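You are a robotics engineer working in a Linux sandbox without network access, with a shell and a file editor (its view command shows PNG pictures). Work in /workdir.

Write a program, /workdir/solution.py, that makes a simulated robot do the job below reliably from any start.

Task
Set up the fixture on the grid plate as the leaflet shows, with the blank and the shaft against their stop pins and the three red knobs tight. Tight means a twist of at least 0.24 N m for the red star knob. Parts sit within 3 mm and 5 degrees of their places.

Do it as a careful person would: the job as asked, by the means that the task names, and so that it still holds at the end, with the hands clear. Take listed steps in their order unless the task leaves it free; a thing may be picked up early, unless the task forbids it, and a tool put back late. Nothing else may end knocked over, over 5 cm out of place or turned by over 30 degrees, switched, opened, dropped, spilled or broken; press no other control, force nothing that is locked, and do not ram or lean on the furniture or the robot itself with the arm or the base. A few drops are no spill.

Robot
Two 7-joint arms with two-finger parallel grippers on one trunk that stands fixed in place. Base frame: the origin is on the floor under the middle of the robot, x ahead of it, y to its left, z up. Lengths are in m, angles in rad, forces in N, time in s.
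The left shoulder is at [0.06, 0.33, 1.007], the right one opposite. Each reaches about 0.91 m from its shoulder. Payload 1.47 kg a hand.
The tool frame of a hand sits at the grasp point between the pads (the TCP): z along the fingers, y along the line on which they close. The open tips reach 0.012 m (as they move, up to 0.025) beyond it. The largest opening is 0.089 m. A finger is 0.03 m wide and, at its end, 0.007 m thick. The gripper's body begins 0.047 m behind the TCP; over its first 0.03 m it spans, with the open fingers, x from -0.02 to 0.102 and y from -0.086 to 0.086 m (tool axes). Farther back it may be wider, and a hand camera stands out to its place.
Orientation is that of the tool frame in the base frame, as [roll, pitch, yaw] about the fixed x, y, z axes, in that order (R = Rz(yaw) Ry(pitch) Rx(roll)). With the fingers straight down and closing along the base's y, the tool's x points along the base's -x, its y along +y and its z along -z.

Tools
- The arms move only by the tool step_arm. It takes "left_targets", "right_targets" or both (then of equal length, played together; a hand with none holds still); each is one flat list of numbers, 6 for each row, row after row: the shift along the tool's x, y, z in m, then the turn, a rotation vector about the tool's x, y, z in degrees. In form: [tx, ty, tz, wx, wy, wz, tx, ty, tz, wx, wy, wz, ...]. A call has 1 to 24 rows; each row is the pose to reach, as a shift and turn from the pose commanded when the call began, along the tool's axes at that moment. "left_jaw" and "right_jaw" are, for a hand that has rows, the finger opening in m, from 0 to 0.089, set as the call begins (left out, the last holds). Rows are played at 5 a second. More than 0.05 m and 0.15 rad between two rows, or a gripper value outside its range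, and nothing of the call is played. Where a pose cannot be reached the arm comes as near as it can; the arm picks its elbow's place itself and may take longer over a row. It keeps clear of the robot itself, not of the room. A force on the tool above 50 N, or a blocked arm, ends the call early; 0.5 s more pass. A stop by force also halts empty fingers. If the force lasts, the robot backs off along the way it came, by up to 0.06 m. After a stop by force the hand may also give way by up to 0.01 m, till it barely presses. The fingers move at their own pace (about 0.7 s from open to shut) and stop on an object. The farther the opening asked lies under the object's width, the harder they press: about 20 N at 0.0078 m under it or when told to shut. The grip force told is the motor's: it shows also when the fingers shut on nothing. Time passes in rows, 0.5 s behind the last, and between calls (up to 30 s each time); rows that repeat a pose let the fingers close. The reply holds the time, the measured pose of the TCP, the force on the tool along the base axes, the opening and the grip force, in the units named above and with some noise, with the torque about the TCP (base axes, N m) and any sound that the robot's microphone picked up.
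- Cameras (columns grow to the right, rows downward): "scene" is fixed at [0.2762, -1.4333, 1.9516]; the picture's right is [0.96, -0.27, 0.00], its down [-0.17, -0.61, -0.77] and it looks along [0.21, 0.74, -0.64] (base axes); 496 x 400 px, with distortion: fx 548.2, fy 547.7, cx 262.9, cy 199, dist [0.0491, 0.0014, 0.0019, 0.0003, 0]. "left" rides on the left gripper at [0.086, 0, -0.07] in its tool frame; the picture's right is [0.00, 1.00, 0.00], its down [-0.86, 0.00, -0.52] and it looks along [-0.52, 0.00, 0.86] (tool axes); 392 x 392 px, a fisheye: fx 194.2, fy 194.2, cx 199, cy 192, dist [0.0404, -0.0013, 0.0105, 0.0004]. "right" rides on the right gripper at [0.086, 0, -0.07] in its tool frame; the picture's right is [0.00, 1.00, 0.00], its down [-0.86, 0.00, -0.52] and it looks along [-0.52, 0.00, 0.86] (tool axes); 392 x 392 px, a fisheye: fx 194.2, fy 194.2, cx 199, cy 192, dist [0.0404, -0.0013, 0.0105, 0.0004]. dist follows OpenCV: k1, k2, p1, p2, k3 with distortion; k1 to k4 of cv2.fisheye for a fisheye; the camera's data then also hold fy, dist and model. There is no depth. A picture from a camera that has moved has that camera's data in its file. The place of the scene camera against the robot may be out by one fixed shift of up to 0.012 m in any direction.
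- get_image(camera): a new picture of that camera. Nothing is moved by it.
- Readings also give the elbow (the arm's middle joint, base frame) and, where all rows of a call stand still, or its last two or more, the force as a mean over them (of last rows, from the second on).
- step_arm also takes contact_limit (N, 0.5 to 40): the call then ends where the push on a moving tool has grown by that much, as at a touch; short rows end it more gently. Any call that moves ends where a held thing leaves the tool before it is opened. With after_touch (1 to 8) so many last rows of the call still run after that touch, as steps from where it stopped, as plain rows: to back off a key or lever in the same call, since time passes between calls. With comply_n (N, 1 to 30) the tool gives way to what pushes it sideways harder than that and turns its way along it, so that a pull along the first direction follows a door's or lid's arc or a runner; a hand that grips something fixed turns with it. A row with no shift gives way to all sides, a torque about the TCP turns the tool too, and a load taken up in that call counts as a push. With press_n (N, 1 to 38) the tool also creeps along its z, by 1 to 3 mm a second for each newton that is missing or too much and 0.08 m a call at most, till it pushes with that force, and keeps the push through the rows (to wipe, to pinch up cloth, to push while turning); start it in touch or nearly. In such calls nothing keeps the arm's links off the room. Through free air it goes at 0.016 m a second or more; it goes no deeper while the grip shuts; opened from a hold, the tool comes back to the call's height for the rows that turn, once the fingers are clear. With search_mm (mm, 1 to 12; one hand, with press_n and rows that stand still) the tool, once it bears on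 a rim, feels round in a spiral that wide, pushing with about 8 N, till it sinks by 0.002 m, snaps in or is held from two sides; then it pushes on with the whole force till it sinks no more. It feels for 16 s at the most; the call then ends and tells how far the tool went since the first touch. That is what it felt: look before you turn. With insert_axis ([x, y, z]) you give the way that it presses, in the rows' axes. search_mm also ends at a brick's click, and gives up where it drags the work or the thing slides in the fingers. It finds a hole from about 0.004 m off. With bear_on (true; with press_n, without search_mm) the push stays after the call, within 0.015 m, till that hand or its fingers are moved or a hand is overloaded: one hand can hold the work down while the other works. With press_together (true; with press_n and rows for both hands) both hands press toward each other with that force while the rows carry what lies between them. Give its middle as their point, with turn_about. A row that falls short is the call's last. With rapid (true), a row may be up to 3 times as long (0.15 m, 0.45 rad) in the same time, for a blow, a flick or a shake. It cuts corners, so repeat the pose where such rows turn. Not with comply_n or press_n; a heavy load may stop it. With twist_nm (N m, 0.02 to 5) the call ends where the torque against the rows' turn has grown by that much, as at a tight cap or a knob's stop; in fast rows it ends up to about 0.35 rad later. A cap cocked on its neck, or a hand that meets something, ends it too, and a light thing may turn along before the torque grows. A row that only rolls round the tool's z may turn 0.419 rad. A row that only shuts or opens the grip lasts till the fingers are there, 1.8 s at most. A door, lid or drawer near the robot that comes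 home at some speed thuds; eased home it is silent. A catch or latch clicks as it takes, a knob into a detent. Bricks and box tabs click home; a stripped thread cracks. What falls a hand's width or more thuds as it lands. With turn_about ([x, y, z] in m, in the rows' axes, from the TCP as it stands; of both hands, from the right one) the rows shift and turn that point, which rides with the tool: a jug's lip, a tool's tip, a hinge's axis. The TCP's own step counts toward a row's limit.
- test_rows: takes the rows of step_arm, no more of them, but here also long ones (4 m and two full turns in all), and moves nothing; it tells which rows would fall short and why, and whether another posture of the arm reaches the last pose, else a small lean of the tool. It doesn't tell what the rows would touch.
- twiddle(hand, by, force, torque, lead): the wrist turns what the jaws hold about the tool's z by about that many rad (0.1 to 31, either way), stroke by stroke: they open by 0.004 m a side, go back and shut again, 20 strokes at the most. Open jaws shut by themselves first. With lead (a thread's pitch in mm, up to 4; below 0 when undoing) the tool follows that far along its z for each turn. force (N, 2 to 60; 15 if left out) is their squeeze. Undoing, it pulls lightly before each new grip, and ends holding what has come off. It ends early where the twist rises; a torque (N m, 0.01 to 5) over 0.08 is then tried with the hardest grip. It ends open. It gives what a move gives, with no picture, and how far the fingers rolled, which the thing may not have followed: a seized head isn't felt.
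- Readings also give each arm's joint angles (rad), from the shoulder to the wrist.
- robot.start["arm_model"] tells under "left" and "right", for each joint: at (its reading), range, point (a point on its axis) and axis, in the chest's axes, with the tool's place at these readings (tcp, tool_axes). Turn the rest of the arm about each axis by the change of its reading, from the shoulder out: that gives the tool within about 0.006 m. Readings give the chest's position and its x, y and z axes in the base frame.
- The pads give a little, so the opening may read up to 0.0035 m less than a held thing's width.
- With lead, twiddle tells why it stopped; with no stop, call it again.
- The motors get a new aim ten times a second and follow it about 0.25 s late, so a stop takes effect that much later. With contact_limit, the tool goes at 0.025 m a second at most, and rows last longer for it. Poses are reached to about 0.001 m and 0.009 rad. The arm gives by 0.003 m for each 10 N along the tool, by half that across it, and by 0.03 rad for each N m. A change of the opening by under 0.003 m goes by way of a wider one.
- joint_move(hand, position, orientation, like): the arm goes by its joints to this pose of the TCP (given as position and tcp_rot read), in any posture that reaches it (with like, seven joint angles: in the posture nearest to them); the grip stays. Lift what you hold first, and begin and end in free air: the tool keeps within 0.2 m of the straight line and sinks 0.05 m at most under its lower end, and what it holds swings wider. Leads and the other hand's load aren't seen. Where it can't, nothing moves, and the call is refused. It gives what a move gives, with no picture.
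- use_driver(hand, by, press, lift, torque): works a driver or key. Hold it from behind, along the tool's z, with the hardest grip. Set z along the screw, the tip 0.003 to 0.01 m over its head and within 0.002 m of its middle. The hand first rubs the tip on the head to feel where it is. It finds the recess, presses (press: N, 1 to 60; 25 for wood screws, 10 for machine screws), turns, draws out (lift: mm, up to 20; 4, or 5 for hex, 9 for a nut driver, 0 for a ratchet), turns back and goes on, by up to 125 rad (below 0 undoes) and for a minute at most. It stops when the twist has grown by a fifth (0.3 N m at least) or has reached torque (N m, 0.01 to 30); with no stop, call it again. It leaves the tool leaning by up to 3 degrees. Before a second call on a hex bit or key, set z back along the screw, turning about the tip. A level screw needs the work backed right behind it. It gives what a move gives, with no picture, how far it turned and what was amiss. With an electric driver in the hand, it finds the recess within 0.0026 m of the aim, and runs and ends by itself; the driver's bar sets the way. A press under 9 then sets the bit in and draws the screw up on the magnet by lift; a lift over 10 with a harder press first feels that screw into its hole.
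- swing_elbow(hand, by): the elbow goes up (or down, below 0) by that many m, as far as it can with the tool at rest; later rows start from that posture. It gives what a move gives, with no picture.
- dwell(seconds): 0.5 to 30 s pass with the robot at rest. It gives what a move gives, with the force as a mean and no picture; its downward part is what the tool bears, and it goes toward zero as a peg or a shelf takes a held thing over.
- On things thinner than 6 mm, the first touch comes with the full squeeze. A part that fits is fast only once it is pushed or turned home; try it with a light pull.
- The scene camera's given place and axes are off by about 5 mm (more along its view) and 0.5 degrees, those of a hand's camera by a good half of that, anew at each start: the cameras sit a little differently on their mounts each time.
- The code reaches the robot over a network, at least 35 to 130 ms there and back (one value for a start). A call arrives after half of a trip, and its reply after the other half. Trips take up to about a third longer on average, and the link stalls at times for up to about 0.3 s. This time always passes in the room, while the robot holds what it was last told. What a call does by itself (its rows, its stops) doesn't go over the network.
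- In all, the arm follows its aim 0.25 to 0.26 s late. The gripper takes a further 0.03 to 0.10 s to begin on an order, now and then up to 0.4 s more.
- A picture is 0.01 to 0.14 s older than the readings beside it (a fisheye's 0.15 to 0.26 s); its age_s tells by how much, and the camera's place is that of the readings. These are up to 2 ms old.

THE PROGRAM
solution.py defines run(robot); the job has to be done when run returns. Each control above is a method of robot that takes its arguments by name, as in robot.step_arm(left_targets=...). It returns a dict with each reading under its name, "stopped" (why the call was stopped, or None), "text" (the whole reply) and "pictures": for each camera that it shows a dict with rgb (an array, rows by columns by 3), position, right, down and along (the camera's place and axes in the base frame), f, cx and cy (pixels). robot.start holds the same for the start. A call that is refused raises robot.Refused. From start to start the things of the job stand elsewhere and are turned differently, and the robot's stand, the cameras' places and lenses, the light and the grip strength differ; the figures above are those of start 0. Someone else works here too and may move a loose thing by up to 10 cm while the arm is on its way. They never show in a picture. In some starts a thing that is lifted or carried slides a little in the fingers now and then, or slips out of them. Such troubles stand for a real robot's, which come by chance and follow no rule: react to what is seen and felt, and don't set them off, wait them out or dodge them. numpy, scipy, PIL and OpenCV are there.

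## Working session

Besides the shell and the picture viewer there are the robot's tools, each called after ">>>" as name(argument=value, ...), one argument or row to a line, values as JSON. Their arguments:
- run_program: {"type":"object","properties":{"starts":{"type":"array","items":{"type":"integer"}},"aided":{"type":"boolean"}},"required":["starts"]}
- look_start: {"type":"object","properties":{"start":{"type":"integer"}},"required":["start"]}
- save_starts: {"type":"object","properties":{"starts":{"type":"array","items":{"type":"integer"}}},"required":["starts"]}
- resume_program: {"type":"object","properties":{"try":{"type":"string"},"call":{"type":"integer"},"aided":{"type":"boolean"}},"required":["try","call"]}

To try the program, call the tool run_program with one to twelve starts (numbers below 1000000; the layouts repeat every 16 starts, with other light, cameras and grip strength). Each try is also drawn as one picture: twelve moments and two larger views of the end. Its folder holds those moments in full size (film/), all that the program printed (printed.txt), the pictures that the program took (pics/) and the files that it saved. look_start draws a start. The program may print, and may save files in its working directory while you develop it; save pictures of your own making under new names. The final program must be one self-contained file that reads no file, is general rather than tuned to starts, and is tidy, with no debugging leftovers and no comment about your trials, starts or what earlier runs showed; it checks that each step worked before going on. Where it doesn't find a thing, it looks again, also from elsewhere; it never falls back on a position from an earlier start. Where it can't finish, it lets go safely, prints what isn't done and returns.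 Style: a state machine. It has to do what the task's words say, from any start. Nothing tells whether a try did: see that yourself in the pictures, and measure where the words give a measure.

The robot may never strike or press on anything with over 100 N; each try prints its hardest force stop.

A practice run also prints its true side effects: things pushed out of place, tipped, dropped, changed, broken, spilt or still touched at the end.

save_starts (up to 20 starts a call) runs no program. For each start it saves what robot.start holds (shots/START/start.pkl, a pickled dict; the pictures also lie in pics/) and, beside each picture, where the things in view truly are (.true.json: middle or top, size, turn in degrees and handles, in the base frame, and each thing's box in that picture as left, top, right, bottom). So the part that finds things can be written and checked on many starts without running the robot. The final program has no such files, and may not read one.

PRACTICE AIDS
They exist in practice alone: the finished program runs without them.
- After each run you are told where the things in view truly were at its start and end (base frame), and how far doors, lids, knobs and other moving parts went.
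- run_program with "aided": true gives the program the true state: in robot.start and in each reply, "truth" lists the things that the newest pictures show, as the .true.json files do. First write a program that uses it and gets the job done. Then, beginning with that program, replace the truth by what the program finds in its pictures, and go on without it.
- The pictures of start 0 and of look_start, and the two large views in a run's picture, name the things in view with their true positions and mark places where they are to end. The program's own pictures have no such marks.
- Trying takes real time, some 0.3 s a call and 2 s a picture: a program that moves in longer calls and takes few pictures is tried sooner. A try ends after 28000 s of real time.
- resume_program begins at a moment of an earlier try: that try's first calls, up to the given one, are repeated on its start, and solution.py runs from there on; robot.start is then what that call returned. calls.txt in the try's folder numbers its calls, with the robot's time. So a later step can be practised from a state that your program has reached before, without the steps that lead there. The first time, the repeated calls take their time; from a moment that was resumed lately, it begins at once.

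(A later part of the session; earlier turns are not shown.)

```bash
cd /workdir && cat src/c_plate.py src/d_parts.py
```

```text
# ---------------------------------------------------------------- the plate and the cameras

BENCH_GUESS = 0.74
PLATE_THICKNESS = 0.022
PLATE_HALF = np.array([0.114, 0.144])
PLUG_RADIUS, RING_RADIUS = 0.0055, 0.009


def spot_plate(view):
    """The plate's rough pose from the pattern of its coloured rings, or None."""
    cell, level = 0.002, BENCH_GUESS + PLATE_THICKNESS
    x, y = np.arange(0.35, 1.1, cell), np.arange(-0.6, 0.6, cell)
    rgb, seen = view.from_above(x, y, level)
    evidence = {}
    for colour in RINGS:
        paint = colourfulness(rgb, colour) * seen
        spots = cv2.GaussianBlur(paint, (0, 0), 2.5) - 1.5 * cv2.GaussianBlur(paint, (0, 0), 8)
        evidence[colour] = np.clip(spots, 0, 0.12) / 0.12
    best = (0.0, None)
    for yaw in np.arange(-30, 30.1, 2.0):
        score = 0
        for colour, holes in RINGS.items():
            for ij in holes:
                dx, dy, _ = yawed(yaw) @ hole(ij) / cell
                score = score + cv2.warpAffine(evidence[colour], np.float32([[1, 0, -dy], [0, 1, -dx]]), (len(y), len(x)))
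        score = cv2.GaussianBlur(score, (0, 0), 1)
        i, j = np.unravel_index(score.argmax(), score.shape)
        if score[i, j] > best[0]:
            best = (score[i, j], flat(x[i], y[j], level, yaw))
    return best[1] if best[0] > 4.0 else None


def plate_marks():
    """Outlines of the plate's rings and plugs, in its own frame."""
    rings = [circle(hole(ij), RING_RADIUS, 24) for holes in RINGS.values() for ij in holes]
    plugs = [circle(hole(ij), PLUG_RADIUS, 12) for ij in PLUGS]
    return (np.vstack(part) for part in zip(*rings, *plugs))


def calibrate(views, plate, mounts):
    """Fits the plate's pose and the hand cameras' mounts to pictures of the plate.

    views maps each hand to its pictures. Returns the plate, the mounts and the misfit in pixels.
    """
    points, tangents = plate_marks()
    hands = list(views)

    def unpack(x):
        fitted = {h: mounts[h] * Pose(x[4 + 6 * k:7 + 6 * k], turn(x[7 + 6 * k:10 + 6 * k])) for k, h in enumerate(hands)}
        return plate.turned(x[3] * UP).shifted(x[:3]), fitted

    x = np.zeros(4 + 6 * len(hands))
    spread = np.r_[0.02, 0.02, 0.02, 0.1, np.tile([0.003] * 3 + [0.006] * 3, len(hands))]
    for reach in (6, 4, 2.5, 1.5, 1.5):
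        pose, fitted = unpack(x)
        matches = []
        for hand in hands:
            for view in views[hand]:
                view.camera = view.tool * fitted[hand]
                found, across, weight = find_edges(view, pose(points), tangents @ pose.R.T, reach)
                keep = weight > 0.2
                matches.append((hand, view, points[keep], found[keep], across[keep], weight[keep]))

        def misfit(x):
            pose, fitted = unpack(x)
            return np.concatenate([w * np.sum((view.project(pose(p), view.tool * fitted[h]) - uv) * n, 1)
                                   for h, view, p, uv, n, w in matches] + [x / spread])

        result = least_squares(misfit, x, loss='cauchy', f_scale=reach / 3, x_scale=spread)
        x = result.x
    return (*unpack(x), np.median(np.abs(result.fun)))


# ---------------------------------------------------------------- the parts

PEG_LENGTH, PEG_RADIUS = 0.012, 0.005
STUD_HEIGHT, STUD_RADIUS = 0.068, 0.004
CLAMP_LEVEL = 0.048
RACK_THICKNESS = 0.020
CRADLE_LEVEL = 0.008
GROOVE = 0.012
EDGE_SPACING = 0.002
X, Y = np.eye(3)[:2]


def grid(x, y, z, spacing):
    """Points that fill a box given by three ranges, any of which may be a single value."""
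    axes = [np.linspace(min(r), max(r), int(np.ceil(np.ptp(r) / spacing)) + 1) for r in (x, y, z)]
    return np.stack(np.meshgrid(*axes), -1).reshape(-1, 3)


class Shape:
    """A rigid thing as it shows in pictures: edges (each between two faces), round barrels, and paint."""

    def __init__(self):
        self.edges = np.zeros((0, 4, 3))
        self.barrels, self.paints = [], []
        self.eave = None

    def _add(self, points, tangents, face_a, face_b):
        rows = np.stack(np.broadcast_arrays(points, tangents, face_a, face_b), 1)
        self.edges = np.vstack([self.edges, rows])
        return self

    def line(self, a, b, face_a, face_b):
        a, b = np.asarray(a, float), np.asarray(b, float)
        count = max(2, int(np.linalg.norm(b - a) / EDGE_SPACING))
        share = (np.arange(count)[:, None] + 0.5) / count
        return self._add(a + share * (b - a), unit(b - a), unit(face_a), unit(face_b))

    def prism(self, profile, half, axes):
        """A counter-clockwise profile in the first two of the axes, drawn out along the third."""
        axes = np.array(axes, float)
        corners = np.array(profile) @ axes[:2]
        sides = [np.array([q[1] - p[1], p[0] - q[0]]) @ axes[:2] for p, q in zip(profile, profile[1:] + profile[:1])]
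        for k, corner in enumerate(corners):
            self.line(corner - half * axes[2], corner + half * axes[2], sides[k - 1], sides[k])
            for end in (axes[2], -axes[2]):
                self.line(corner + half * end, corners[(k + 1) % len(corners)] + half * end, sides[k], end)
        return self

    def box(self, half_x, half_y, height):
        return self.prism([(-half_x, 0), (half_x, 0), (half_x, height), (-half_x, height)], half_y, [X, UP, Y])

    def ring(self, radius, z, cap=0, bore=False, frame=Pose()):
        """A circle round the frame's z: the rim of a cap (+1 top, -1 bottom), a bore, or a painted line."""
        points, tangents = circle((0, 0, z), radius, max(16, int(2 * np.pi * radius / EDGE_SPACING)))
        outward = np.cross(tangents, UP) @ frame.R.T
        face = cap * frame.R[:, 2] if cap else outward
        return self._add(frame(points), tangents @ frame.R.T, face if bore else outward, face)

    def cylinder(self, radius, low, high, frame=Pose(), top=True):
        self.barrels.append((frame, radius, low, high))
        self.ring(radius, low, cap=-1, frame=frame)
        return self.ring(radius, high, cap=1, frame=frame) if top else self

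    def overhang(self, z, half_x, half_y):
        """The underside of the body, which hides from above what stands out below it."""
        self.eave = (z, half_x, half_y)
        return self

    def paint(self, colour, points, normals=None):
        """Points that show in a colour: on a face with these normals, or, without any, from all sides."""
        self.paints.append((colour, points, None if normals is None else np.broadcast_to(normals, points.shape)))
        return self

    def paint_band(self, colour, radius, z):
        points, tangents = circle((0, 0, z), radius, 24)
        return self.paint(colour, points, np.cross(tangents, UP))

    def paint_cap(self, colour, radius, z, cap):
        return self.paint(colour, circle((0, 0, z), radius, 16)[0], cap * UP)

    def surface(self):
        """Points on the edges and the barrels."""
        hoops = [frame(circle(z * UP, radius, 18)[0]) for frame, radius, low, high in self.barrels
                 for z in np.arange(low, high, 0.004)]
        return np.vstack([self.edges[:, 0], *hoops])

    def _exposed(self, points, eye):
        if self.eave is None or eye[2] <= self.eave[0]:
            return np.ones(len(points), bool)
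        z, *half = self.eave
        crossing = points + (eye - points) * ((z - points[:, [2]]) / (eye[2] - points[:, [2]] + 1e-9))
        return (points[:, 2] > z - 1e-6) | (np.sum((crossing[:, :2] / half) ** 2, 1) > 1.1)

    def outline(self, pose, eye):
        """Points and tangents (base frame) of the edges that face the eye."""
        eye = pose.inv()(eye)
        sight = unit(eye - self.edges[:, 0])
        facing = np.maximum(np.sum(sight * self.edges[:, 2], 1), np.sum(sight * self.edges[:, 3], 1)) > 0.05
        points, tangents = [self.edges[facing, 0]], [self.edges[facing, 1]]
        for frame, radius, low, high in self.barrels:
            x, y, _ = frame.inv()(eye)
            if np.hypot(x, y) > 1.5 * radius:
                z = np.arange(low + EDGE_SPACING / 2, high, EDGE_SPACING)
                for angle in np.arctan2(y, x) + np.array([-1, 1]) * np.arccos(radius / np.hypot(x, y)):
                    points.append(frame(np.outer(z, UP) + radius * np.array([np.cos(angle), np.sin(angle), 0])))
                    tangents.append(np.tile(frame.R[:, 2], (len(z), 1)))
        points, tangents = np.vstack(points), np.vstack(tangents)
        keep = self._exposed(points, eye)
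        return pose(points[keep]), tangents[keep] @ pose.R.T

    def patches(self, pose, eye):
        """The painted points (base frame) that face the eye: (colour, points)."""
        eye = pose.inv()(eye)
        for colour, points, normals in self.paints:
            keep = self._exposed(points, eye)
            if normals is not None:
                keep &= np.sum(unit(eye - points) * normals, 1) > 0.45
            if keep.any():
                yield colour, pose(points[keep])


class Kind:
    """A kind of part, lying one way. Its origin is in the middle of the face that it stands on.

    low and high bound its body; period is the turn about z after which it looks the same (0: any).
    """

    def __init__(self, name, shape, low, high, period, pegs=(), frame=Pose(), upright=None):
        self.name, self.shape, self.period, self.frame = name, shape, period, frame
        self.low, self.high = np.array(low), np.array(high)
        self.middle = (self.low + self.high)[2] / 2
        self.pegs = pegs
        for peg in pegs:
            shape.cylinder(PEG_RADIUS, -PEG_LENGTH, 0, Pose(peg), top=False).overhang(0, *self.high[:2])
        self.points = frame(shape.surface())
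        self.upright, self.fallen = upright or self, []

    def may_fall(self, *ways, middle=None):
        """Adds ways to lie: (side that is down, side ahead, period).

        The side ahead is the one to roll it onto next, on the way to standing upright.
        """
        self.middle = middle or self.middle
        for down, ahead, period in ways:
            R = np.array([ahead, np.cross(ahead, down), -down])
            middle, points = R @ (self.middle * UP), self.points @ R.T
            frame = Pose(-np.r_[middle[:2], points[:, 2].min()], R)
            points = frame(self.points)
            fallen = Kind(self.name, self.shape, points.min(0), points.max(0), period, frame=frame, upright=self)
            fallen.middle = frame(self.middle * UP)[2]
            self.fallen.append(fallen)
        return self

    def outline(self, pose, eye):
        return self.shape.outline(pose * self.frame, eye)

    def patches(self, pose, eye):
        return self.shape.patches(pose * self.frame, eye)


ON_SIDE, ON_HEAD = (X, -UP, 360), (UP, X, 0)


def banded(name, radius, height, metal, colour, band):
    shape = Shape().cylinder(radius, 0, height - 0.0015, top=False).ring(radius - 0.0003, height - 0.0015, cap=1)
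    shape.ring(radius, band[0]).ring(radius, band[1]).paint_band(colour, radius, np.mean(band))
    shape.paint_cap(metal, 0.5 * radius, height, 1).paint_cap(metal, 0.8 * radius, 0, -1)
    if band[0] > 0.010:
        shape.paint_band(metal, radius, band[0] / 2)
    kind = Kind(name, shape, (-radius, -radius, 0), (radius, radius, height), 0, [(0, 0, 0)])
    return kind.may_fall(ON_SIDE, ON_HEAD)


PAD = banded('rest pad', 0.012, 0.012, 'black', 'red', (0.003, 0.009))
PIN = banded('stop pin', 0.008, 0.028, 'grey', 'blue', (0.0208, 0.025))
POST = banded('heel post', 0.009, 0.048, 'black', 'yellow', (0.036, 0.043))
VEE = Kind('vee block',
           Shape().prism([(-0.038, 0), (0.038, 0), (0.038, 0.0275), (0.016, 0.0275), (0, GROOVE), (-0.016, 0.0275),
                          (-0.038, 0.0275)], 0.010, [Y, UP, X])
           .paint('black', grid((-0.007, 0.007), (-0.034, 0.034), (0.004, 0.009), 0.005)),
           (-0.010, -0.038, 0), (0.010, 0.038, 0.028), 180, [(0, -PITCH, 0), (0, PITCH, 0)]
           ).may_fall(ON_SIDE, (UP, X, 180), (Y, -UP, 360))
BLANK = Kind('blank', Shape().box(0.050, 0.028, 0.036).paint('grey', grid((-0.046, 0.046), (-0.024, 0.024), (0.018,), 0.008)),
             (-0.050, -0.028, 0), (0.050, 0.028, 0.036), 180).may_fall((Y, X, 180), (X, -UP, 180))
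SHAFT = Kind('shaft', Shape().cylinder(0.015, -0.070, 0.070, Pose(0.015 * UP, turn(np.pi / 2 * Y)))
             .paint('grey', grid((-0.066, 0.066), (-0.008, 0.008), (0.015,), 0.008)),
             (-0.070, -0.015, 0), (0.070, 0.015, 0.030), 180)
STRAP = Kind('strap clamp',
             Shape().prism([(-0.040, 0), (0.036, 0), (0.036, 0.005), (0.016, 0.012), (-0.040, 0.012)], 0.012, [X, UP, Y])
             .ring(0.004, 0.012, cap=1, bore=True).ring(0.004, 0, cap=-1, bore=True)
             .line((0.016, -0.012, 0), (0.016, 0.012, 0), -UP, -UP)
             .paint('steel', grid((-0.036, 0.032), (-0.008, 0.008), (0.003,), 0.016)),
             (-0.040, -0.012, 0), (0.036, 0.012, 0.012), 360
             ).may_fall((UP, -X, 360), (-X, -UP, 360), (Y, -X, 360), (-Y, -X, 360))
KNOB = Kind('star knob',
            Shape().cylinder(0.0172, 0.008, 0.021).cylinder(0.009, 0, 0.008, top=False).overhang(0.008, 0.017, 0.017)
            .ring(0.004, 0.022, cap=1, bore=True).ring(0.004, 0, cap=-1, bore=True)
            .paint_band('red', 0.016, 0.015).paint_cap('red', 0.007, 0.022, 1).paint_cap('red', 0.013, 0.008, -1)
            .paint_band('yellow', 0.009, 0.003).paint_cap('yellow', 0.0065, 0, -1),
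            (-0.018, -0.018, 0), (0.018, 0.018, 0.022), 0).may_fall(ON_SIDE, ON_HEAD, middle=0.015)


def block(name, half_x, half_y, height):
    return Kind(name, Shape().box(half_x, half_y, height), (-half_x, -half_y, 0), (half_x, half_y, height), 180)


RACK = block('rack', 0.082, 0.1237, RACK_THICKNESS)
CRADLE = block('cradle', 0.080, 0.025, 0.012)
PLATE = block('plate', *PLATE_HALF, PLATE_THICKNESS)
PLATE_CLAMP = block('plate clamp', 0.014, 0.014, 0.030)
BENCH = Kind('bench', Shape(), (-1, -1, -0.02), (1, 1, 0), 180)
STUD = Kind('stud', Shape(), (-STUD_RADIUS, -STUD_RADIUS, 0), (STUD_RADIUS, STUD_RADIUS, STUD_HEIGHT), 0)
FLOORS = (BENCH, PLATE, RACK, CRADLE)
RACK_SLOTS = ([(PAD, (-0.0582, y)) for y in (0.102, 0.051, 0.0)] + [(PIN, (-0.0582, y)) for y in (-0.051, -0.102)]
              + [(PIN, (0.0, y)) for y in (0.102, 0.051)] + [(POST, (0.0, y)) for y in (0.0, -0.051, -0.102)]
              + [(VEE, (0.0595, y)) for y in (0.060, -0.060)])


class Thing:
    """A part, or something in the way, where it was last seen."""

    def __init__(self, kind, pose):
        self.kind, self.pose = kind, pose
        self.centre = pose(kind.middle * UP)
        self.corners = pose(box_corners(kind.low, kind.high))
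        self.top = self.corners[:, 2].max()

    def gap(self, points):
        """How far points are from the thing and the space under it (negative inside)."""
        low, high = self.kind.low, self.kind.high
        local = self.pose.inv()(points)
        rounding = 0.0 if self.kind.period else high[0]
        outside = np.abs(local[:, :2] - (low + high)[:2] / 2) - (high - low)[:2] / 2 + rounding
        beside = np.hypot(*np.maximum(outside, 0).T) + np.minimum(outside.max(1), 0) - rounding
        above = local[:, 2] - (np.minimum(high[2], GROOVE + np.abs(local[:, 1])) if self.kind is VEE else high[2])
        return np.hypot(np.maximum(beside, 0), np.maximum(above, 0)) + np.minimum(np.maximum(beside, above), 0)


# ---------------------------------------------------------------- finding parts in pictures

SLIDE = np.eye(6)[[0, 1]]
SLIDE_AND_TURN = np.eye(6)[[0, 1, 5]]
ALL_BUT_ROLL = np.eye(6)[[0, 1, 2, 4, 5]]
ALL_WAYS = np.eye(6)


def distinct(view, points, tangents):
    """Which outline points a picture can tell apart: of edges that run together in it, the nearest."""
    uv = view.project(points)
    along = unit(view.project(points + 2e-4 * tangents) - uv)
    depth = np.linalg.norm(points - view.camera.p, axis=1)
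    together = (cdist(uv, uv) < 2.8) & (np.abs(along @ along.T) > 0.8)
    return ~np.any(together & (depth[:, None] - depth > 0.0025), 1)


def fit(kind, pose, views, freedoms=None, reaches=(4, 2.5, 1.5, 1.5), floor=-np.inf):
    """Moves the pose along the freedoms (rows: shift, turn) till its outline lies on the pictures' edges.

    Edges under the level `floor` are left out. Returns the pose and the share of its outline that
    the pictures bear out.
    """
    if freedoms is None:
        freedoms = SLIDE_AND_TURN if kind.period else SLIDE
    support = 0.0
    for reach in reaches:
        slopes, offsets, weights, shown = [], [], [], 0
        for view in views:
            points, tangents = kind.outline(pose, view.camera.p)
            keep = view.sees(view.project(points)) & (points[:, 2] > floor + 0.001)
            points, tangents = points[keep], tangents[keep]
            if not len(points):
                continue
            keep = distinct(view, points, tangents)
            points, tangents = points[keep], tangents[keep]
            found, across, weight = find_edges(view, points, tangents, reach)
            uv = view.project(points)
            moved = [points + 1e-4 * (f[:3] + np.cross(f[3:], points - pose.p)) for f in freedoms]
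            slopes.append(np.column_stack([np.sum((view.project(m) - uv) * across, 1) / 1e-4 for m in moved]))
            offsets.append(np.sum((found - uv) * across, 1))
            weights.append(weight)
            shown += len(points)
        if shown < 12:
            return pose, 0.0
        slopes, offsets, weights = np.vstack(slopes), np.concatenate(offsets), np.concatenate(weights)
        stiffness = np.diag([0.3 / 0.003 ** 2 if np.any(f[:3]) else 0.3 / 0.1 ** 2 for f in freedoms])
        step = np.zeros(len(freedoms))
        for _ in range(6):
            w = weights / (1 + ((offsets - slopes @ step) / (reach / 3)) ** 2)
            step = np.linalg.solve((slopes.T * w) @ slopes + stiffness, (slopes.T * w) @ offsets)
        twist = step @ freedoms
        pose = pose.turned(twist[3:]).shifted(twist[:3])
        support = np.sum(weights * (np.abs(offsets - slopes @ step) < 1.0)) / shown
    return pose, support


def likeness(kind, pose, views):
    """How well the pictures show a kind's colours at a pose, from 0 to 1; each colour counts alike."""
    shares = {}
    for view in views:
        for colour, points in kind.patches(pose, view.camera.p):
            uv = view.project(points)
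            shares.setdefault(colour, []).extend(colourfulness(sample(view.rgb, uv[view.sees(uv)]), colour))
    means = [np.mean(values) for values in shares.values() if len(values) > 2]
    return np.mean(means) if means else 0.0


class Chart:
    """Some pictures laid onto one level: their edges, with the direction as a doubled angle, and their colours."""

    CELL = 0.0015

    def __init__(self, views, level, low, high, colours):
        self.x, self.y = (np.arange(a, b, self.CELL) for a, b in zip(low, high))
        total, count = 0, 0
        for view in views:
            rgb, seen = view.from_above(self.x, self.y, level)
            soft = cv2.GaussianBlur(np.sqrt(rgb + 0.05), (0, 0), 0.7)
            dx, dy = (cv2.Sobel(soft, cv2.CV_32F, *order) / 8 for order in ((0, 1), (1, 0)))
            xx, xy, yy = (np.mean(a * b, -1) for a, b in ((dx, dx), (dx, dy), (dy, dy)))
            edges = np.dstack([xx - yy, 2 * xy]) / (xx + yy + 0.012 ** 2)[..., None]
            seen = cv2.erode(seen.astype(np.uint8), np.ones((5, 5), np.uint8))[..., None]
            total = total + np.dstack([edges, *(colourfulness(rgb, colour) for colour in colours)]) * seen
            count = count + seen
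        self.layers = cv2.split((total / np.maximum(count, 1)).astype(np.float32))

    def match(self, layer, points, weights):
        """For each place of the chart, the weighted mean of a layer at points relative to that place."""
        size = int(np.abs(points[:, :2]).max() / self.CELL) + 2
        kernel = np.zeros((2 * size + 1, 2 * size + 1), np.float32)
        np.add.at(kernel, tuple((np.round(points[:, :2] / self.CELL).astype(int) + size).T), weights / len(points))
        return cv2.filter2D(self.layers[layer], -1, kernel, borderType=cv2.BORDER_CONSTANT)


def hunt(kind, level, views, low, high, count):
    """The likeliest poses of a kind that stands on a level within a rectangle: (score, pose)."""
    points, tangents = kind.outline(Pose(), 5 * UP)
    keep = (np.abs(tangents[:, 2]) < 0.8) & (points[:, 2] > np.median(points[:, 2]) - 0.009)
    points, tangents = points[keep], tangents[keep]
    patches = list(kind.patches(Pose(), 5 * UP))
    margin = np.abs(points[:, :2]).max()
    chart = Chart(views, level + np.median(points[:, 2]), np.array(low[:2]) - margin, np.array(high[:2]) + margin,
                  [colour for colour, _ in patches])
    x, y = np.meshgrid(chart.x, chart.y, indexing='ij')
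    best, best_yaw = np.full(x.shape, -1.0), np.zeros(x.shape)
    for yaw in np.arange(0, kind.period or 1, np.clip(np.degrees(0.0035 / margin), 2, 10)):
        R = yawed(yaw).T
        tx, ty = unit((tangents @ R)[:, :2]).T
        score = chart.match(0, points @ R, ty * ty - tx * tx) + chart.match(1, points @ R, -2 * tx * ty)
        if patches:
            paint = np.mean([chart.match(2 + k, spots @ R, 1.0) for k, (_, spots) in enumerate(patches)], 0)
            score = 0.65 * score + 0.35 * paint
        best_yaw[score > best] = yaw
        best = np.maximum(best, score)
    best[(x < low[0]) | (x > high[0]) | (y < low[1]) | (y > high[1])] = -1
    found = []
    while len(found) < count and best.max() > 0:
        at = np.unravel_index(best.argmax(), best.shape)
        found.append((best[at], flat(x[at], y[at], level, best_yaw[at])))
        best[np.hypot(x - x[at], y - y[at]) < 0.012] = -1
    return found


def implausibility(thing, things):
    """A loss of merit for a thing that would hang in the air or reach into other things."""
    points = thing.pose(thing.kind.points)
    body = points[(thing.pose * thing.kind.frame).inv()(points)[:, 2] > -1e-6]
    hanging = min(other.gap(points).min() for other in things) - CRADLE_LEVEL * (thing.kind is SHAFT)
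    sunk = -min(other.gap(body).min() for other in things if other.kind is not CRADLE)
    return 25 * np.clip(max(hanging, sunk) - 0.003, 0, 0.005)


def appraise(thing, views, things, freedoms=None, reaches=(4, 2.5, 1.5, 1.5)):
    """A thing fitted to the pictures, with a merit that is near 1 if it is really there: (merit, Thing)."""
    pose, support = fit(thing.kind, thing.pose, views, freedoms, reaches)
    thing = Thing(thing.kind, pose)
    thing.note = (support, likeness(thing.kind, pose, views), implausibility(thing, things))  #D
    paint = min(likeness(thing.kind, pose, views), support + 0.35)
    return 0.6 * support + 0.4 * paint - implausibility(thing, things), thing


def best_first(rated):
    return sorted(rated, key=lambda item: -item[0])


def rests(kind, floor):
    """The ways and levels in which a kind may come to rest on a floor."""
    if kind.pegs:
        yield kind, floor.top + PEG_LENGTH
    if kind is SHAFT and floor.kind is BENCH:
        yield kind, floor.top + CRADLE_LEVEL
    if not kind.pegs or floor.kind in (PLATE, RACK):
        yield kind, floor.top
    for way in kind.fallen:
        yield way, floor.top


def seek(kind, views, low, high, things, likely=(), fallen=True):
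    """Where within a rectangle, apart from the known things, a part of a kind may be and how it lies.

    The likely things are tried as well. Returns (merit, Thing) for places that differ, best first.
    """
    solid = [other for other in things if other.kind is kind or other.kind not in FLOORS + (STUD,)]

    def is_new(thing):
        return all(other.gap(thing.centre[None])[0] > (0.002 if other.kind is kind else -0.002) for other in solid)

    guesses = list(likely)
    for floor in (thing for thing in things if thing.kind in FLOORS + (BLANK,)):
        a = np.maximum(low[:2], floor.corners.min(0)[:2] - 0.01)
        b = np.minimum(high[:2], floor.corners.max(0)[:2] + 0.01)
        for way, level in rests(kind, floor):
            if np.all(a < b) and (fallen or way is kind):
                guesses += list(filter(is_new, (Thing(way, pose) for _, pose in hunt(way, level, views, a, b, 12))))[:5]
    rated = []
    for _, guess in best_first(appraise(guess, views, things, reaches=(4, 2)) for guess in guesses)[:7]:
        turns = [yaw for yaw in (0, -2, 2, 180) if abs(yaw) < max(guess.kind.period, 1)]
        merit, level = best_first(appraise(Thing(guess.kind, guess.pose * flat(0, 0, 0, yaw)), views, things)
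                                  for yaw in turns)[0]
        rated.append((merit, level))
        if fallen:
            merit, leaning = appraise(level, views, things, ALL_WAYS, (5, 4, 3, 2.5, 1.5, 1.5))
            rated.append((merit - 0.05, leaning))
    seek.rated = best_first(rated)  #D
    found = []
    for merit, thing in best_first(rated):
        if is_new(thing) and all(other.gap(thing.centre[None])[0] > 0.002 for _, other in found):
            found.append((merit, thing))
    return found
```

```bash
cd /workdir && cat src/e_arm.py src/f_plan.py
```

```text
# ---------------------------------------------------------------- the arms

class Trouble(Exception):
    """A step did not go as meant."""


def lean(yaw, tilt, roll=0.0):
    """Tool axes with the fingers tilted from straight down toward the heading yaw (degrees).

    The hand camera is then on the far, raised side.
    """
    return Rotation.from_euler('ZYX', [yaw, -tilt, roll], degrees=True).as_matrix() @ FLIP


def lean_of(R):
    yaw, pitch, roll = Rotation.from_matrix(R @ FLIP).as_euler('ZYX', degrees=True)
    return np.array([yaw, -pitch, roll])


def angle_between(a, b):
    return np.degrees(Rotation.from_matrix(a.R @ b.R.T).magnitude())


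def floats(values):
    return [float(v) for v in values]


class Arm:
    """One arm with its gripper and camera."""

    def __init__(self, robot, name):
        self.robot, self.name = robot, name
        self.side = 1 if name == 'left' else -1
        self.reading = robot.start
        self.shoulder = np.array(robot.start['chest position']) + robot.start['arm_model'][name]['point'][0]
        self.home = Pose(self.shoulder + [0.55, 0.20 * self.side, -0.02], lean(10 * self.side, 12))
        self.given_mount = self.mount = None
        self.snags = []

    def read(self, what):
        return self.reading[f'{self.name}_{what}']

    @property
    def pose(self):
        return Pose(self.read('position'), Rotation.from_euler('xyz', self.read('tcp_rot')).as_matrix())

    @property
    def opening(self):
        return self.read('opening')

    @property
    def force(self):
        return np.array(self.read('wrist_force'))

    @property
    def torque(self):
        return np.array(self.read('ft_torque'))

    def play(self, poses, jaw=None, origin=None, **options):
        """One step_arm call through the poses. Returns why it was stopped, or None.

        A hand that holds something fast is not quite where it was told to be; origin is that told pose.
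        """
        rows = [(origin or self.pose).inv() * pose for pose in poses]
        options[f'{self.name}_targets'] = floats(np.concatenate(
            [np.r_[row.p, Rotation.from_matrix(row.R).as_rotvec(degrees=True)] for row in rows]))
        if jaw is not None:
            options[f'{self.name}_jaw'] = float(np.clip(jaw, 0, 0.089))
        self.reading = self.robot.step_arm(**options)
        if 'left the tool' in (self.reading['stopped'] or ''):
            raise Trouble('it slipped out of the fingers')
        return self.reading['stopped']

    def path(self, goals, step):
        """Rows along straight lines through the goals, easing in and out of each."""
        poses, start = [], self.pose
        for goal in goals:
            a, b = lean_of(start.R), lean_of(goal.R)
            size = max(np.linalg.norm(goal.p - start.p) / step, np.abs(b - a).sum() / 8, 1e-6)
            shares = np.ones(int(np.ceil(size)) + (size > 1.5))
            if size > 1.5:
                shares[[0, -1]] = 0.5
            poses += [Pose(start.p + t * (goal.p - start.p), lean(*(a + t * (b - a))))
                      for t in np.cumsum(shares) / shares.sum()]
            start = goal
        return poses

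    def follow(self, goals, step=0.04, jaw=None, rest=2, **options):
        """Moves through the goals. Returns why it was stopped, or None."""
        poses = self.path(goals, step)
        poses += poses[-1:] * rest
        while len(poses) > 24:
            stopped = self.play(poses[:21] + poses[20:21], jaw, **options)
            if stopped or not self.is_at(poses[20], 0.008):
                return stopped or 'fell short'
            poses = poses[21:]
        return self.play(poses, jaw, **options)

    def is_at(self, goal, tolerance):
        return np.linalg.norm(self.pose.p - goal.p) < tolerance and angle_between(self.pose, goal) < 3

    def go(self, *goals, tolerance=0.004, **options):
        """Moves through free air."""
        stopped = self.follow(goals, **options)
        if not stopped and not self.is_at(goals[-1], tolerance - 0.001):
            stopped = self.follow(goals[-1:], **options)
        if stopped or not self.is_at(goals[-1], tolerance):
            raise Trouble(f'the {self.name} arm did not get through: {stopped or "out of reach"}')

    def trim(self, goal):
        """Takes out the last fraction of a millimetre, by the tool's own readings."""
        for _ in range(3):
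            error = np.linalg.norm(self.pose.p - goal.p)
            askew = angle_between(self.pose, goal) > 0.6
            if error < 0.0003 and not askew:
                break
            self.go(goal if askew else Pose(goal.p, self.pose.R))

    def feel(self, shift, limit, step=0.004):
        """Moves by the shift, or till the push has grown by the limit. True if it met something."""
        return bool(self.follow([self.pose.shifted(shift)], step, contact_limit=limit))

    def creep(self, point, way):
        """Pushes gently along a way till the TCP is level with the point, or meets firm resistance."""
        for _ in range(4):
            rest = (point - self.pose.p) @ way
            if rest < 0.0002 or self.feel((rest - 0.0008 if rest > 0.0015 else rest) * way, 6, 0.001):
                break

    def search(self, force, width):
        """Presses straight down and feels round for a hole."""
        return self.play([self.pose] * 3, press_n=force, search_mm=width, insert_axis=floats(self.pose.R.T @ -UP))

    def nudge(self, degrees, axis):
        """Turns on by a little about an upright axis. Returns the twist about it that the hand then meets."""
        self.play([self.pose.turned(np.radians(degrees) * UP, axis)])
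        return -np.sign(degrees) * (self.torque + np.cross(self.pose.p - axis, self.force))[2]

    def grip(self, opening):
        self.play([self.pose] * 2, jaw=opening)

    def is_wound(self):
        """True if the arm has drifted into a posture in which a rolling joint may soon meet its end."""
        return np.any(np.abs(self.read('joint angles'))[[0, 2, 4, 6]] > [1.6, 1.6, 2.2, 2.7])

    def unfold(self):
        """Goes home by the joints, into the elbow-up posture with the wrist in the middle of its range."""
        self.reading = self.robot.joint_move(hand=self.name, position=floats(self.home.p),
                                             orientation=floats(Rotation.from_matrix(self.home.R).as_euler('xyz')),
                                             like=[-0.35 * self.side, 0.3, 0.0, 1.7, 0.0, 1.1, -0.15 * self.side])

    def wait(self, seconds=0.5):
        self.reading = self.robot.dwell(seconds=seconds)

    def look(self):
        """A picture from the hand's camera; the arm should have come to rest."""
        picture = self.robot.get_image(camera=self.name)['pictures'][self.name]
        if self.mount is None:
            self.given_mount = self.mount = self.pose.inv() * camera_pose(picture)
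        return View(picture, camera_pose(picture) * self.given_mount.inv(), self.mount, self.opening)


# ---------------------------------------------------------------- choosing grasps

WRIST_BACK, WRIST_OFFSET = 0.247, 0.076
EASY_REACH, FULL_REACH = 0.604, 0.642
FINGER_HALF_WIDTH = 0.015
JAW_GAP = 0.005
HOVER = 0.050
AMPLE_ROOM = 0.008
SWEEP_STEP = 7.5
TILTS = (0, 8, 15, 20, 25, 30, 35, 40, 45)
STEEP, ROLLING_TILT = 50, 66

# For each kind: the hand's headings on it, the width between the fingers, and the heights on
# the part for the fingers' lowest corner, best first.
GRIPS = {PAD: ((0,), 0.024, (0.002,)),
         PIN: ((0,), 0.016, (0.006, 0.014)),
         POST: ((0,), 0.018, (0.018, 0.028)),
         VEE: ((0,), 0.076, (0.004, 0.010)),
         BLANK: ((0,), 0.056, (0.008, 0.014)),
         SHAFT: ((0,), 0.030, (0.006,)),
         STRAP: ((0, 180), 0.024, (0.002,)),
         KNOB: ((0,), 0.035, (0.005,))}


@functools.lru_cache(maxsize=None)
def hand_points(opening):
    """Points on the surface of the gripper and the wrist, in the tool frame."""
    half, tip, wide = opening / 2, tip_depth(opening), FINGER_HALF_WIDTH
    parts = []
    for back in (0.0, 0.004, *np.arange(0.007, tip + 0.047, 0.004)):
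        outer = half + np.interp(back, [0.0069, 0.007, 0.041, 0.045, 0.057, 0.065],
                                 [0.007, 0.0125, 0.0125, 0.018, 0.032, 0.042])
        parts += [grid((-wide, wide), (y,), (tip - back,), 0.004) for y in (half, outer)]
        parts += [grid((x,), (half, outer), (tip - back,), 0.004) for x in (-wide, wide)]
    span = max(half + 0.042, 0.060)
    parts += [grid((-0.020, 0.020), (0, span), (-0.047,), 0.005), grid((0.020, 0.102), (0, 0.050), (-0.047,), 0.008),
              grid((-0.020,), (0, span), (-0.077, -0.047), 0.006), grid((-0.042,), (0, 0.050), (-0.100, -0.077), 0.007),
              grid((-0.055, -0.020), (0, 0.020), (-0.077,), 0.007), grid((-0.055,), (0, 0.020), (-0.100, -0.077), 0.007),
              grid((-0.062,), (0, 0.060), (-0.170, -0.100), 0.007), grid((-0.060,), (0, 0.110), (-0.300, -0.180), 0.015)]
    points = np.vstack(parts)
    return np.vstack([points, points * [1, -1, 1]])


def crowding(tool, opening, things):
    """0 where the gripper has ample room, rising to infinity where it would touch one of the things."""
    points = tool(hand_points(round(opening, 3)))
    room = AMPLE_ROOM
    for thing in things:
        near = points[points[:, 2] < thing.top + room]
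        if len(near) and room >= 0.0005:
            gap = thing.gap(near).min()
            room = min(room, gap * 5 if thing.kind in FLOORS else gap)
    return np.inf if room < 0.0005 else 4 * (1 - room / AMPLE_ROOM) ** 2


def stretch(arm, tool):
    """The distance from shoulder to wrist that a pose of the tool needs."""
    flange = tool.inv()(arm.shoulder) + [0, 0, WRIST_BACK]
    return np.hypot(flange[2], np.hypot(*flange[:2]) - WRIST_OFFSET)


def bearing(arm, point):
    dx, dy, _ = point - arm.shoulder
    return np.degrees(np.arctan2(dy, dx))


def strain(arm, tool):
    """0 for a pose that the arm takes with ease, rising to infinity for one it cannot take.

    A steep hand has to point well across the arm, or the wrist would pass its dead point.
    Poses near one where the fingers have met something before cost more.
    """
    heading, tilt, _ = lean_of(tool.R)
    length = max(stretch(arm, tool), stretch(arm, tool.shifted(0.08 * UP)))
    swing = abs(heading - bearing(arm, tool.p))
    if length > FULL_REACH or swing > 135 or tilt > STEEP and not 40 < swing < 100:
        return np.inf
    snags = sum(np.linalg.norm(tool.p - snag.p) < 0.015 and angle_between(tool, snag) < 25 for snag in arm.snags)
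    return 3 * (max(length - EASY_REACH, 0) / (FULL_REACH - EASY_REACH)) ** 2 + (swing / 120) ** 2 + 6 * snags


def within_reach(arm, tool, reach=FULL_REACH):
    """The pose, drawn back toward the shoulder as far as the arm needs."""
    back = unit((arm.shoulder - tool.p) * [1, 1, 0])
    while stretch(arm, tool) > reach:
        tool = tool.shifted(0.002 * back)
    return tool


class Grasp:
    """A way to hold a kind: the tool's pose in the part's frame, set by the fingers' lowest corner."""

    def __init__(self, kind, heading, tilt, corner, width, gap=JAW_GAP):
        self.kind, self.tilt, self.width = kind, tilt, width
        self.open, self.loose = min(width + 2 * gap, 0.089), width + JAW_GAP
        R = lean(heading, tilt)
        self.tool = Pose(yawed(heading) @ corner - R @ [-FINGER_HALF_WIDTH, 0, tip_depth(width)], R)

    def cost(self, arm, pose, opening, things, limit=np.inf):
        """How awkward it is to hold the part at a pose and to have the fingers open there."""
        tool = pose * self.tool
        cost = strain(arm, tool)
        if cost < limit:
            cost += max(crowding(tool, width, things) for width in (self.width, opening))
        return cost

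    def best_stance(self, arm, pose, opening, things):
        """Of the poses that look the same as this one, the best for the hand: (cost, pose)."""
        best = (np.inf, pose)
        for yaw in np.arange(0, 360, self.kind.period or 10):
            stance = pose * flat(0, 0, 0, yaw)
            cost = self.cost(arm, stance, opening, things, best[0])
            if cost < best[0]:
                best = (cost, stance)
        return best

    def sweep(self, arm, seat, things):
        """The knob's poses, clockwise, through which the hand can turn it in one stroke."""
        middle = bearing(arm, seat.p)
        stances = [flat(*seat.p, middle + yaw) for yaw in SWEEP_STEP * np.arange(11, -12, -1)]
        free = [strain(arm, s * self.tool) + crowding(s * self.tool, self.open, things) < np.inf for s in stances]
        runs = [[s for s, _ in run] for ok, run in itertools.groupby(zip(stances, free), lambda pair: pair[1]) if ok]
        return max(runs, key=len, default=[])


def setback(tilt):
    """How far behind a part's middle the fingers' lowest corner goes."""
    return max(FINGER_HALF_WIDTH * (1 - tilt / 45), 0.005)


def grasps(kind):
    """The ways to hold an upright part for fitting it, each with a cost for how good a hold it is."""
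    headings, width, heights = GRIPS[kind]
    for heading, tilt, (rank, height) in itertools.product(headings, TILTS, enumerate(heights)):
        yield 0.4 * rank + 0.5 * (tilt / 45) ** 2, Grasp(kind, heading, tilt, [-setback(tilt), 0, height], width)


def closing_on(kind, heading, tilt, corner, gap):
    """The grasp of fingers that close on whatever of a part lies between them, or None if it is no sound hold."""
    x, y, z = (kind.points @ yawed(heading) - corner).T
    along, up = lean(0, tilt)[[0, 2], 0]
    across, back = x * along + z * up, z * along - x * up
    inside = np.min([across, 2 * FINGER_HALF_WIDTH - across, back], 0)
    between, firm = y[inside > 0], y[inside > 0.002]
    if len(firm) and 0.010 < np.ptp(between) < min(np.ptp(firm) + 0.001, 0.080):
        middle = (between.min() + between.max()) / 2
        return Grasp(kind, heading, tilt, corner + middle * Y, np.ptp(between), gap)


@functools.lru_cache(maxsize=None)
def makeshift_grasps(kind):
    """The ways to take hold of a part wherever it has come to lie, cheapest first: (cost, Grasp)."""
    heights = np.maximum([kind.middle - 0.010, kind.middle - 0.005, kind.high[2] - 0.008], 0.0015)
    options = []
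    for heading, tilt, (rank, height), shift, gap in itertools.product(
            np.arange(0, kind.period or 90, 90), (0, 15, 25, 35, 45, 55), enumerate(np.unique(heights.round(4))),
            (0, -0.008, 0.008, -0.018, 0.018), (JAW_GAP, 0.003)):
        grasp = closing_on(kind, heading, tilt, np.array([shift - setback(tilt), 0, height]), gap)
        if grasp and (kind.period or abs(shift) < 0.01):
            options.append((0.8 * rank + 0.5 * (tilt / 45) ** 2 + 100 * abs(shift) + 10 * grasp.width
                            + (gap < JAW_GAP), grasp))
    return sorted(options, key=lambda option: option[0])


@functools.lru_cache(maxsize=None)
def rolling_grasp(kind):
    """The steep grasp with which the hand can roll a fallen part forward by a quarter turn."""
    R = lean(0, ROLLING_TILT)
    x, _, z = kind.middle * UP + R @ [-FINGER_HALF_WIDTH, 0, 0.008]
    x = min(x, kind.high[0] - 0.0015 - 2 * FINGER_HALF_WIDTH * R[0, 0])
    return closing_on(kind, 0, ROLLING_TILT, np.array([x, 0, max(z, 0.002)]), JAW_GAP)


class Move:
    """A plan to bring a thing somewhere: the arm, the grasp, and the part's pose at both ends."""

    def __init__(self, cost=np.inf, arm=None, grasp=None, thing=None, start=None, end=None):
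        self.cost, self.arm, self.grasp, self.thing, self.start, self.end = cost, arm, grasp, thing, start, end


def plan_fitting(arms, sources, place, things):
    """The best Move that brings one of the upright things to the place."""
    best = Move()
    for arm, (cost, grasp) in itertools.product(arms, grasps(sources[0].kind)):
        if cost >= best.cost:
            continue
        if grasp.kind is KNOB:
            sweep = grasp.sweep(arm, place, things)
            place_cost, end = (20 / len(sweep), sweep[0]) if len(sweep) > 8 else (np.inf, None)
        else:
            place_cost, end = grasp.best_stance(arm, place, grasp.loose, [t for t in things if t not in sources])
        for thing in sources:
            if cost + place_cost < best.cost:
                pick_cost, start = grasp.best_stance(arm, thing.pose, grasp.open, [t for t in things if t is not thing])
                if cost + place_cost + pick_cost < best.cost:
                    best = Move(cost + place_cost + pick_cost, arm, grasp, thing, start, end)
    return best


def plan_squaring(arms, place, things):
    """The best Move, without a lift, that closes the fingers on one end of a strap at its place."""
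    best = Move()
    for arm, heading, tilt, corner in itertools.product(arms, (0, 180), (0, 8, 15), (-0.048, -0.045, 0.015, 0.018)):
        grasp = Grasp(STRAP, heading, tilt, [corner, 0, 0.002], GRIPS[STRAP][1], gap=0.011)
        cost = tilt / 15 + grasp.cost(arm, place, grasp.open, things)
        if cost < best.cost:
            best = Move(cost, arm, grasp)
    return best


def resting_places(kind, R, spots, things):
    """Poses in which a part, turned by R and then any way round, would rest on one of the spots: (cost, pose)."""
    points = kind.points @ R.T
    rest = Pose(-np.r_[(R @ (kind.middle * UP))[:2], points[:, 2].min()], R)
    places = []
    for (rank, spot), yaw in itertools.product(enumerate(spots), range(0, 360, 15)):
        pose = flat(*spot, yaw) * rest
        room = min(thing.gap(pose(kind.points[::3])).min() for thing in things if thing.kind is not BENCH)
        if room > 0.008:
            places.append((0.2 * rank + max(1 - room / 0.025, 0), pose))
    return places


def best_place(arm, grasp, places, things):
    """Of places with a cost of their own, the best to set a held part down at: (cost, pose)."""
    best = (np.inf, None)
    for cost, pose in places:
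        cost += grasp.cost(arm, pose, grasp.loose, things, best[0] - cost)
        if cost < best[0]:
            best = (cost, pose)
    return best


def plan_shift(arms, thing, options, places, things):
    """The best Move that takes a thing, by one of the grasps, to one of the places."""
    best, places = Move(), sorted(places, key=lambda place: place[0])
    for (cost, grasp), arm in itertools.product(options, arms):
        if not places or cost + places[0][0] >= best.cost:
            break
        pick_cost, start = grasp.best_stance(arm, thing.pose, grasp.open, things)
        if cost + pick_cost + places[0][0] < best.cost:
            place_cost, end = best_place(arm, grasp, places, things)
            if cost + pick_cost + place_cost < best.cost:
                best = Move(cost + pick_cost + place_cost, arm, grasp, thing, start, end)
    return best


def plan_roll(arms, thing, spots, things):
    """The best Move that rolls a fallen thing a quarter turn nearer to upright."""
    places = resting_places(thing.kind, turn(np.pi / 2 * Y), spots, things)
    return plan_shift(arms, thing, [(0.0, rolling_grasp(thing.kind))], places, things)


def plan_fetch(arms, thing, places, things):
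    """The best Move that takes a thing to where it can be dealt with: a fallen one to where it can be rolled."""
    if thing.kind is not thing.kind.upright:
        roll = rolling_grasp(thing.kind)
        places = [(cost + min(8, *(roll.cost(arm, pose, roll.open, things) for arm in arms)), pose)
                  for cost, pose in places]
    return plan_shift(arms, thing, makeshift_grasps(thing.kind), places, things)
```

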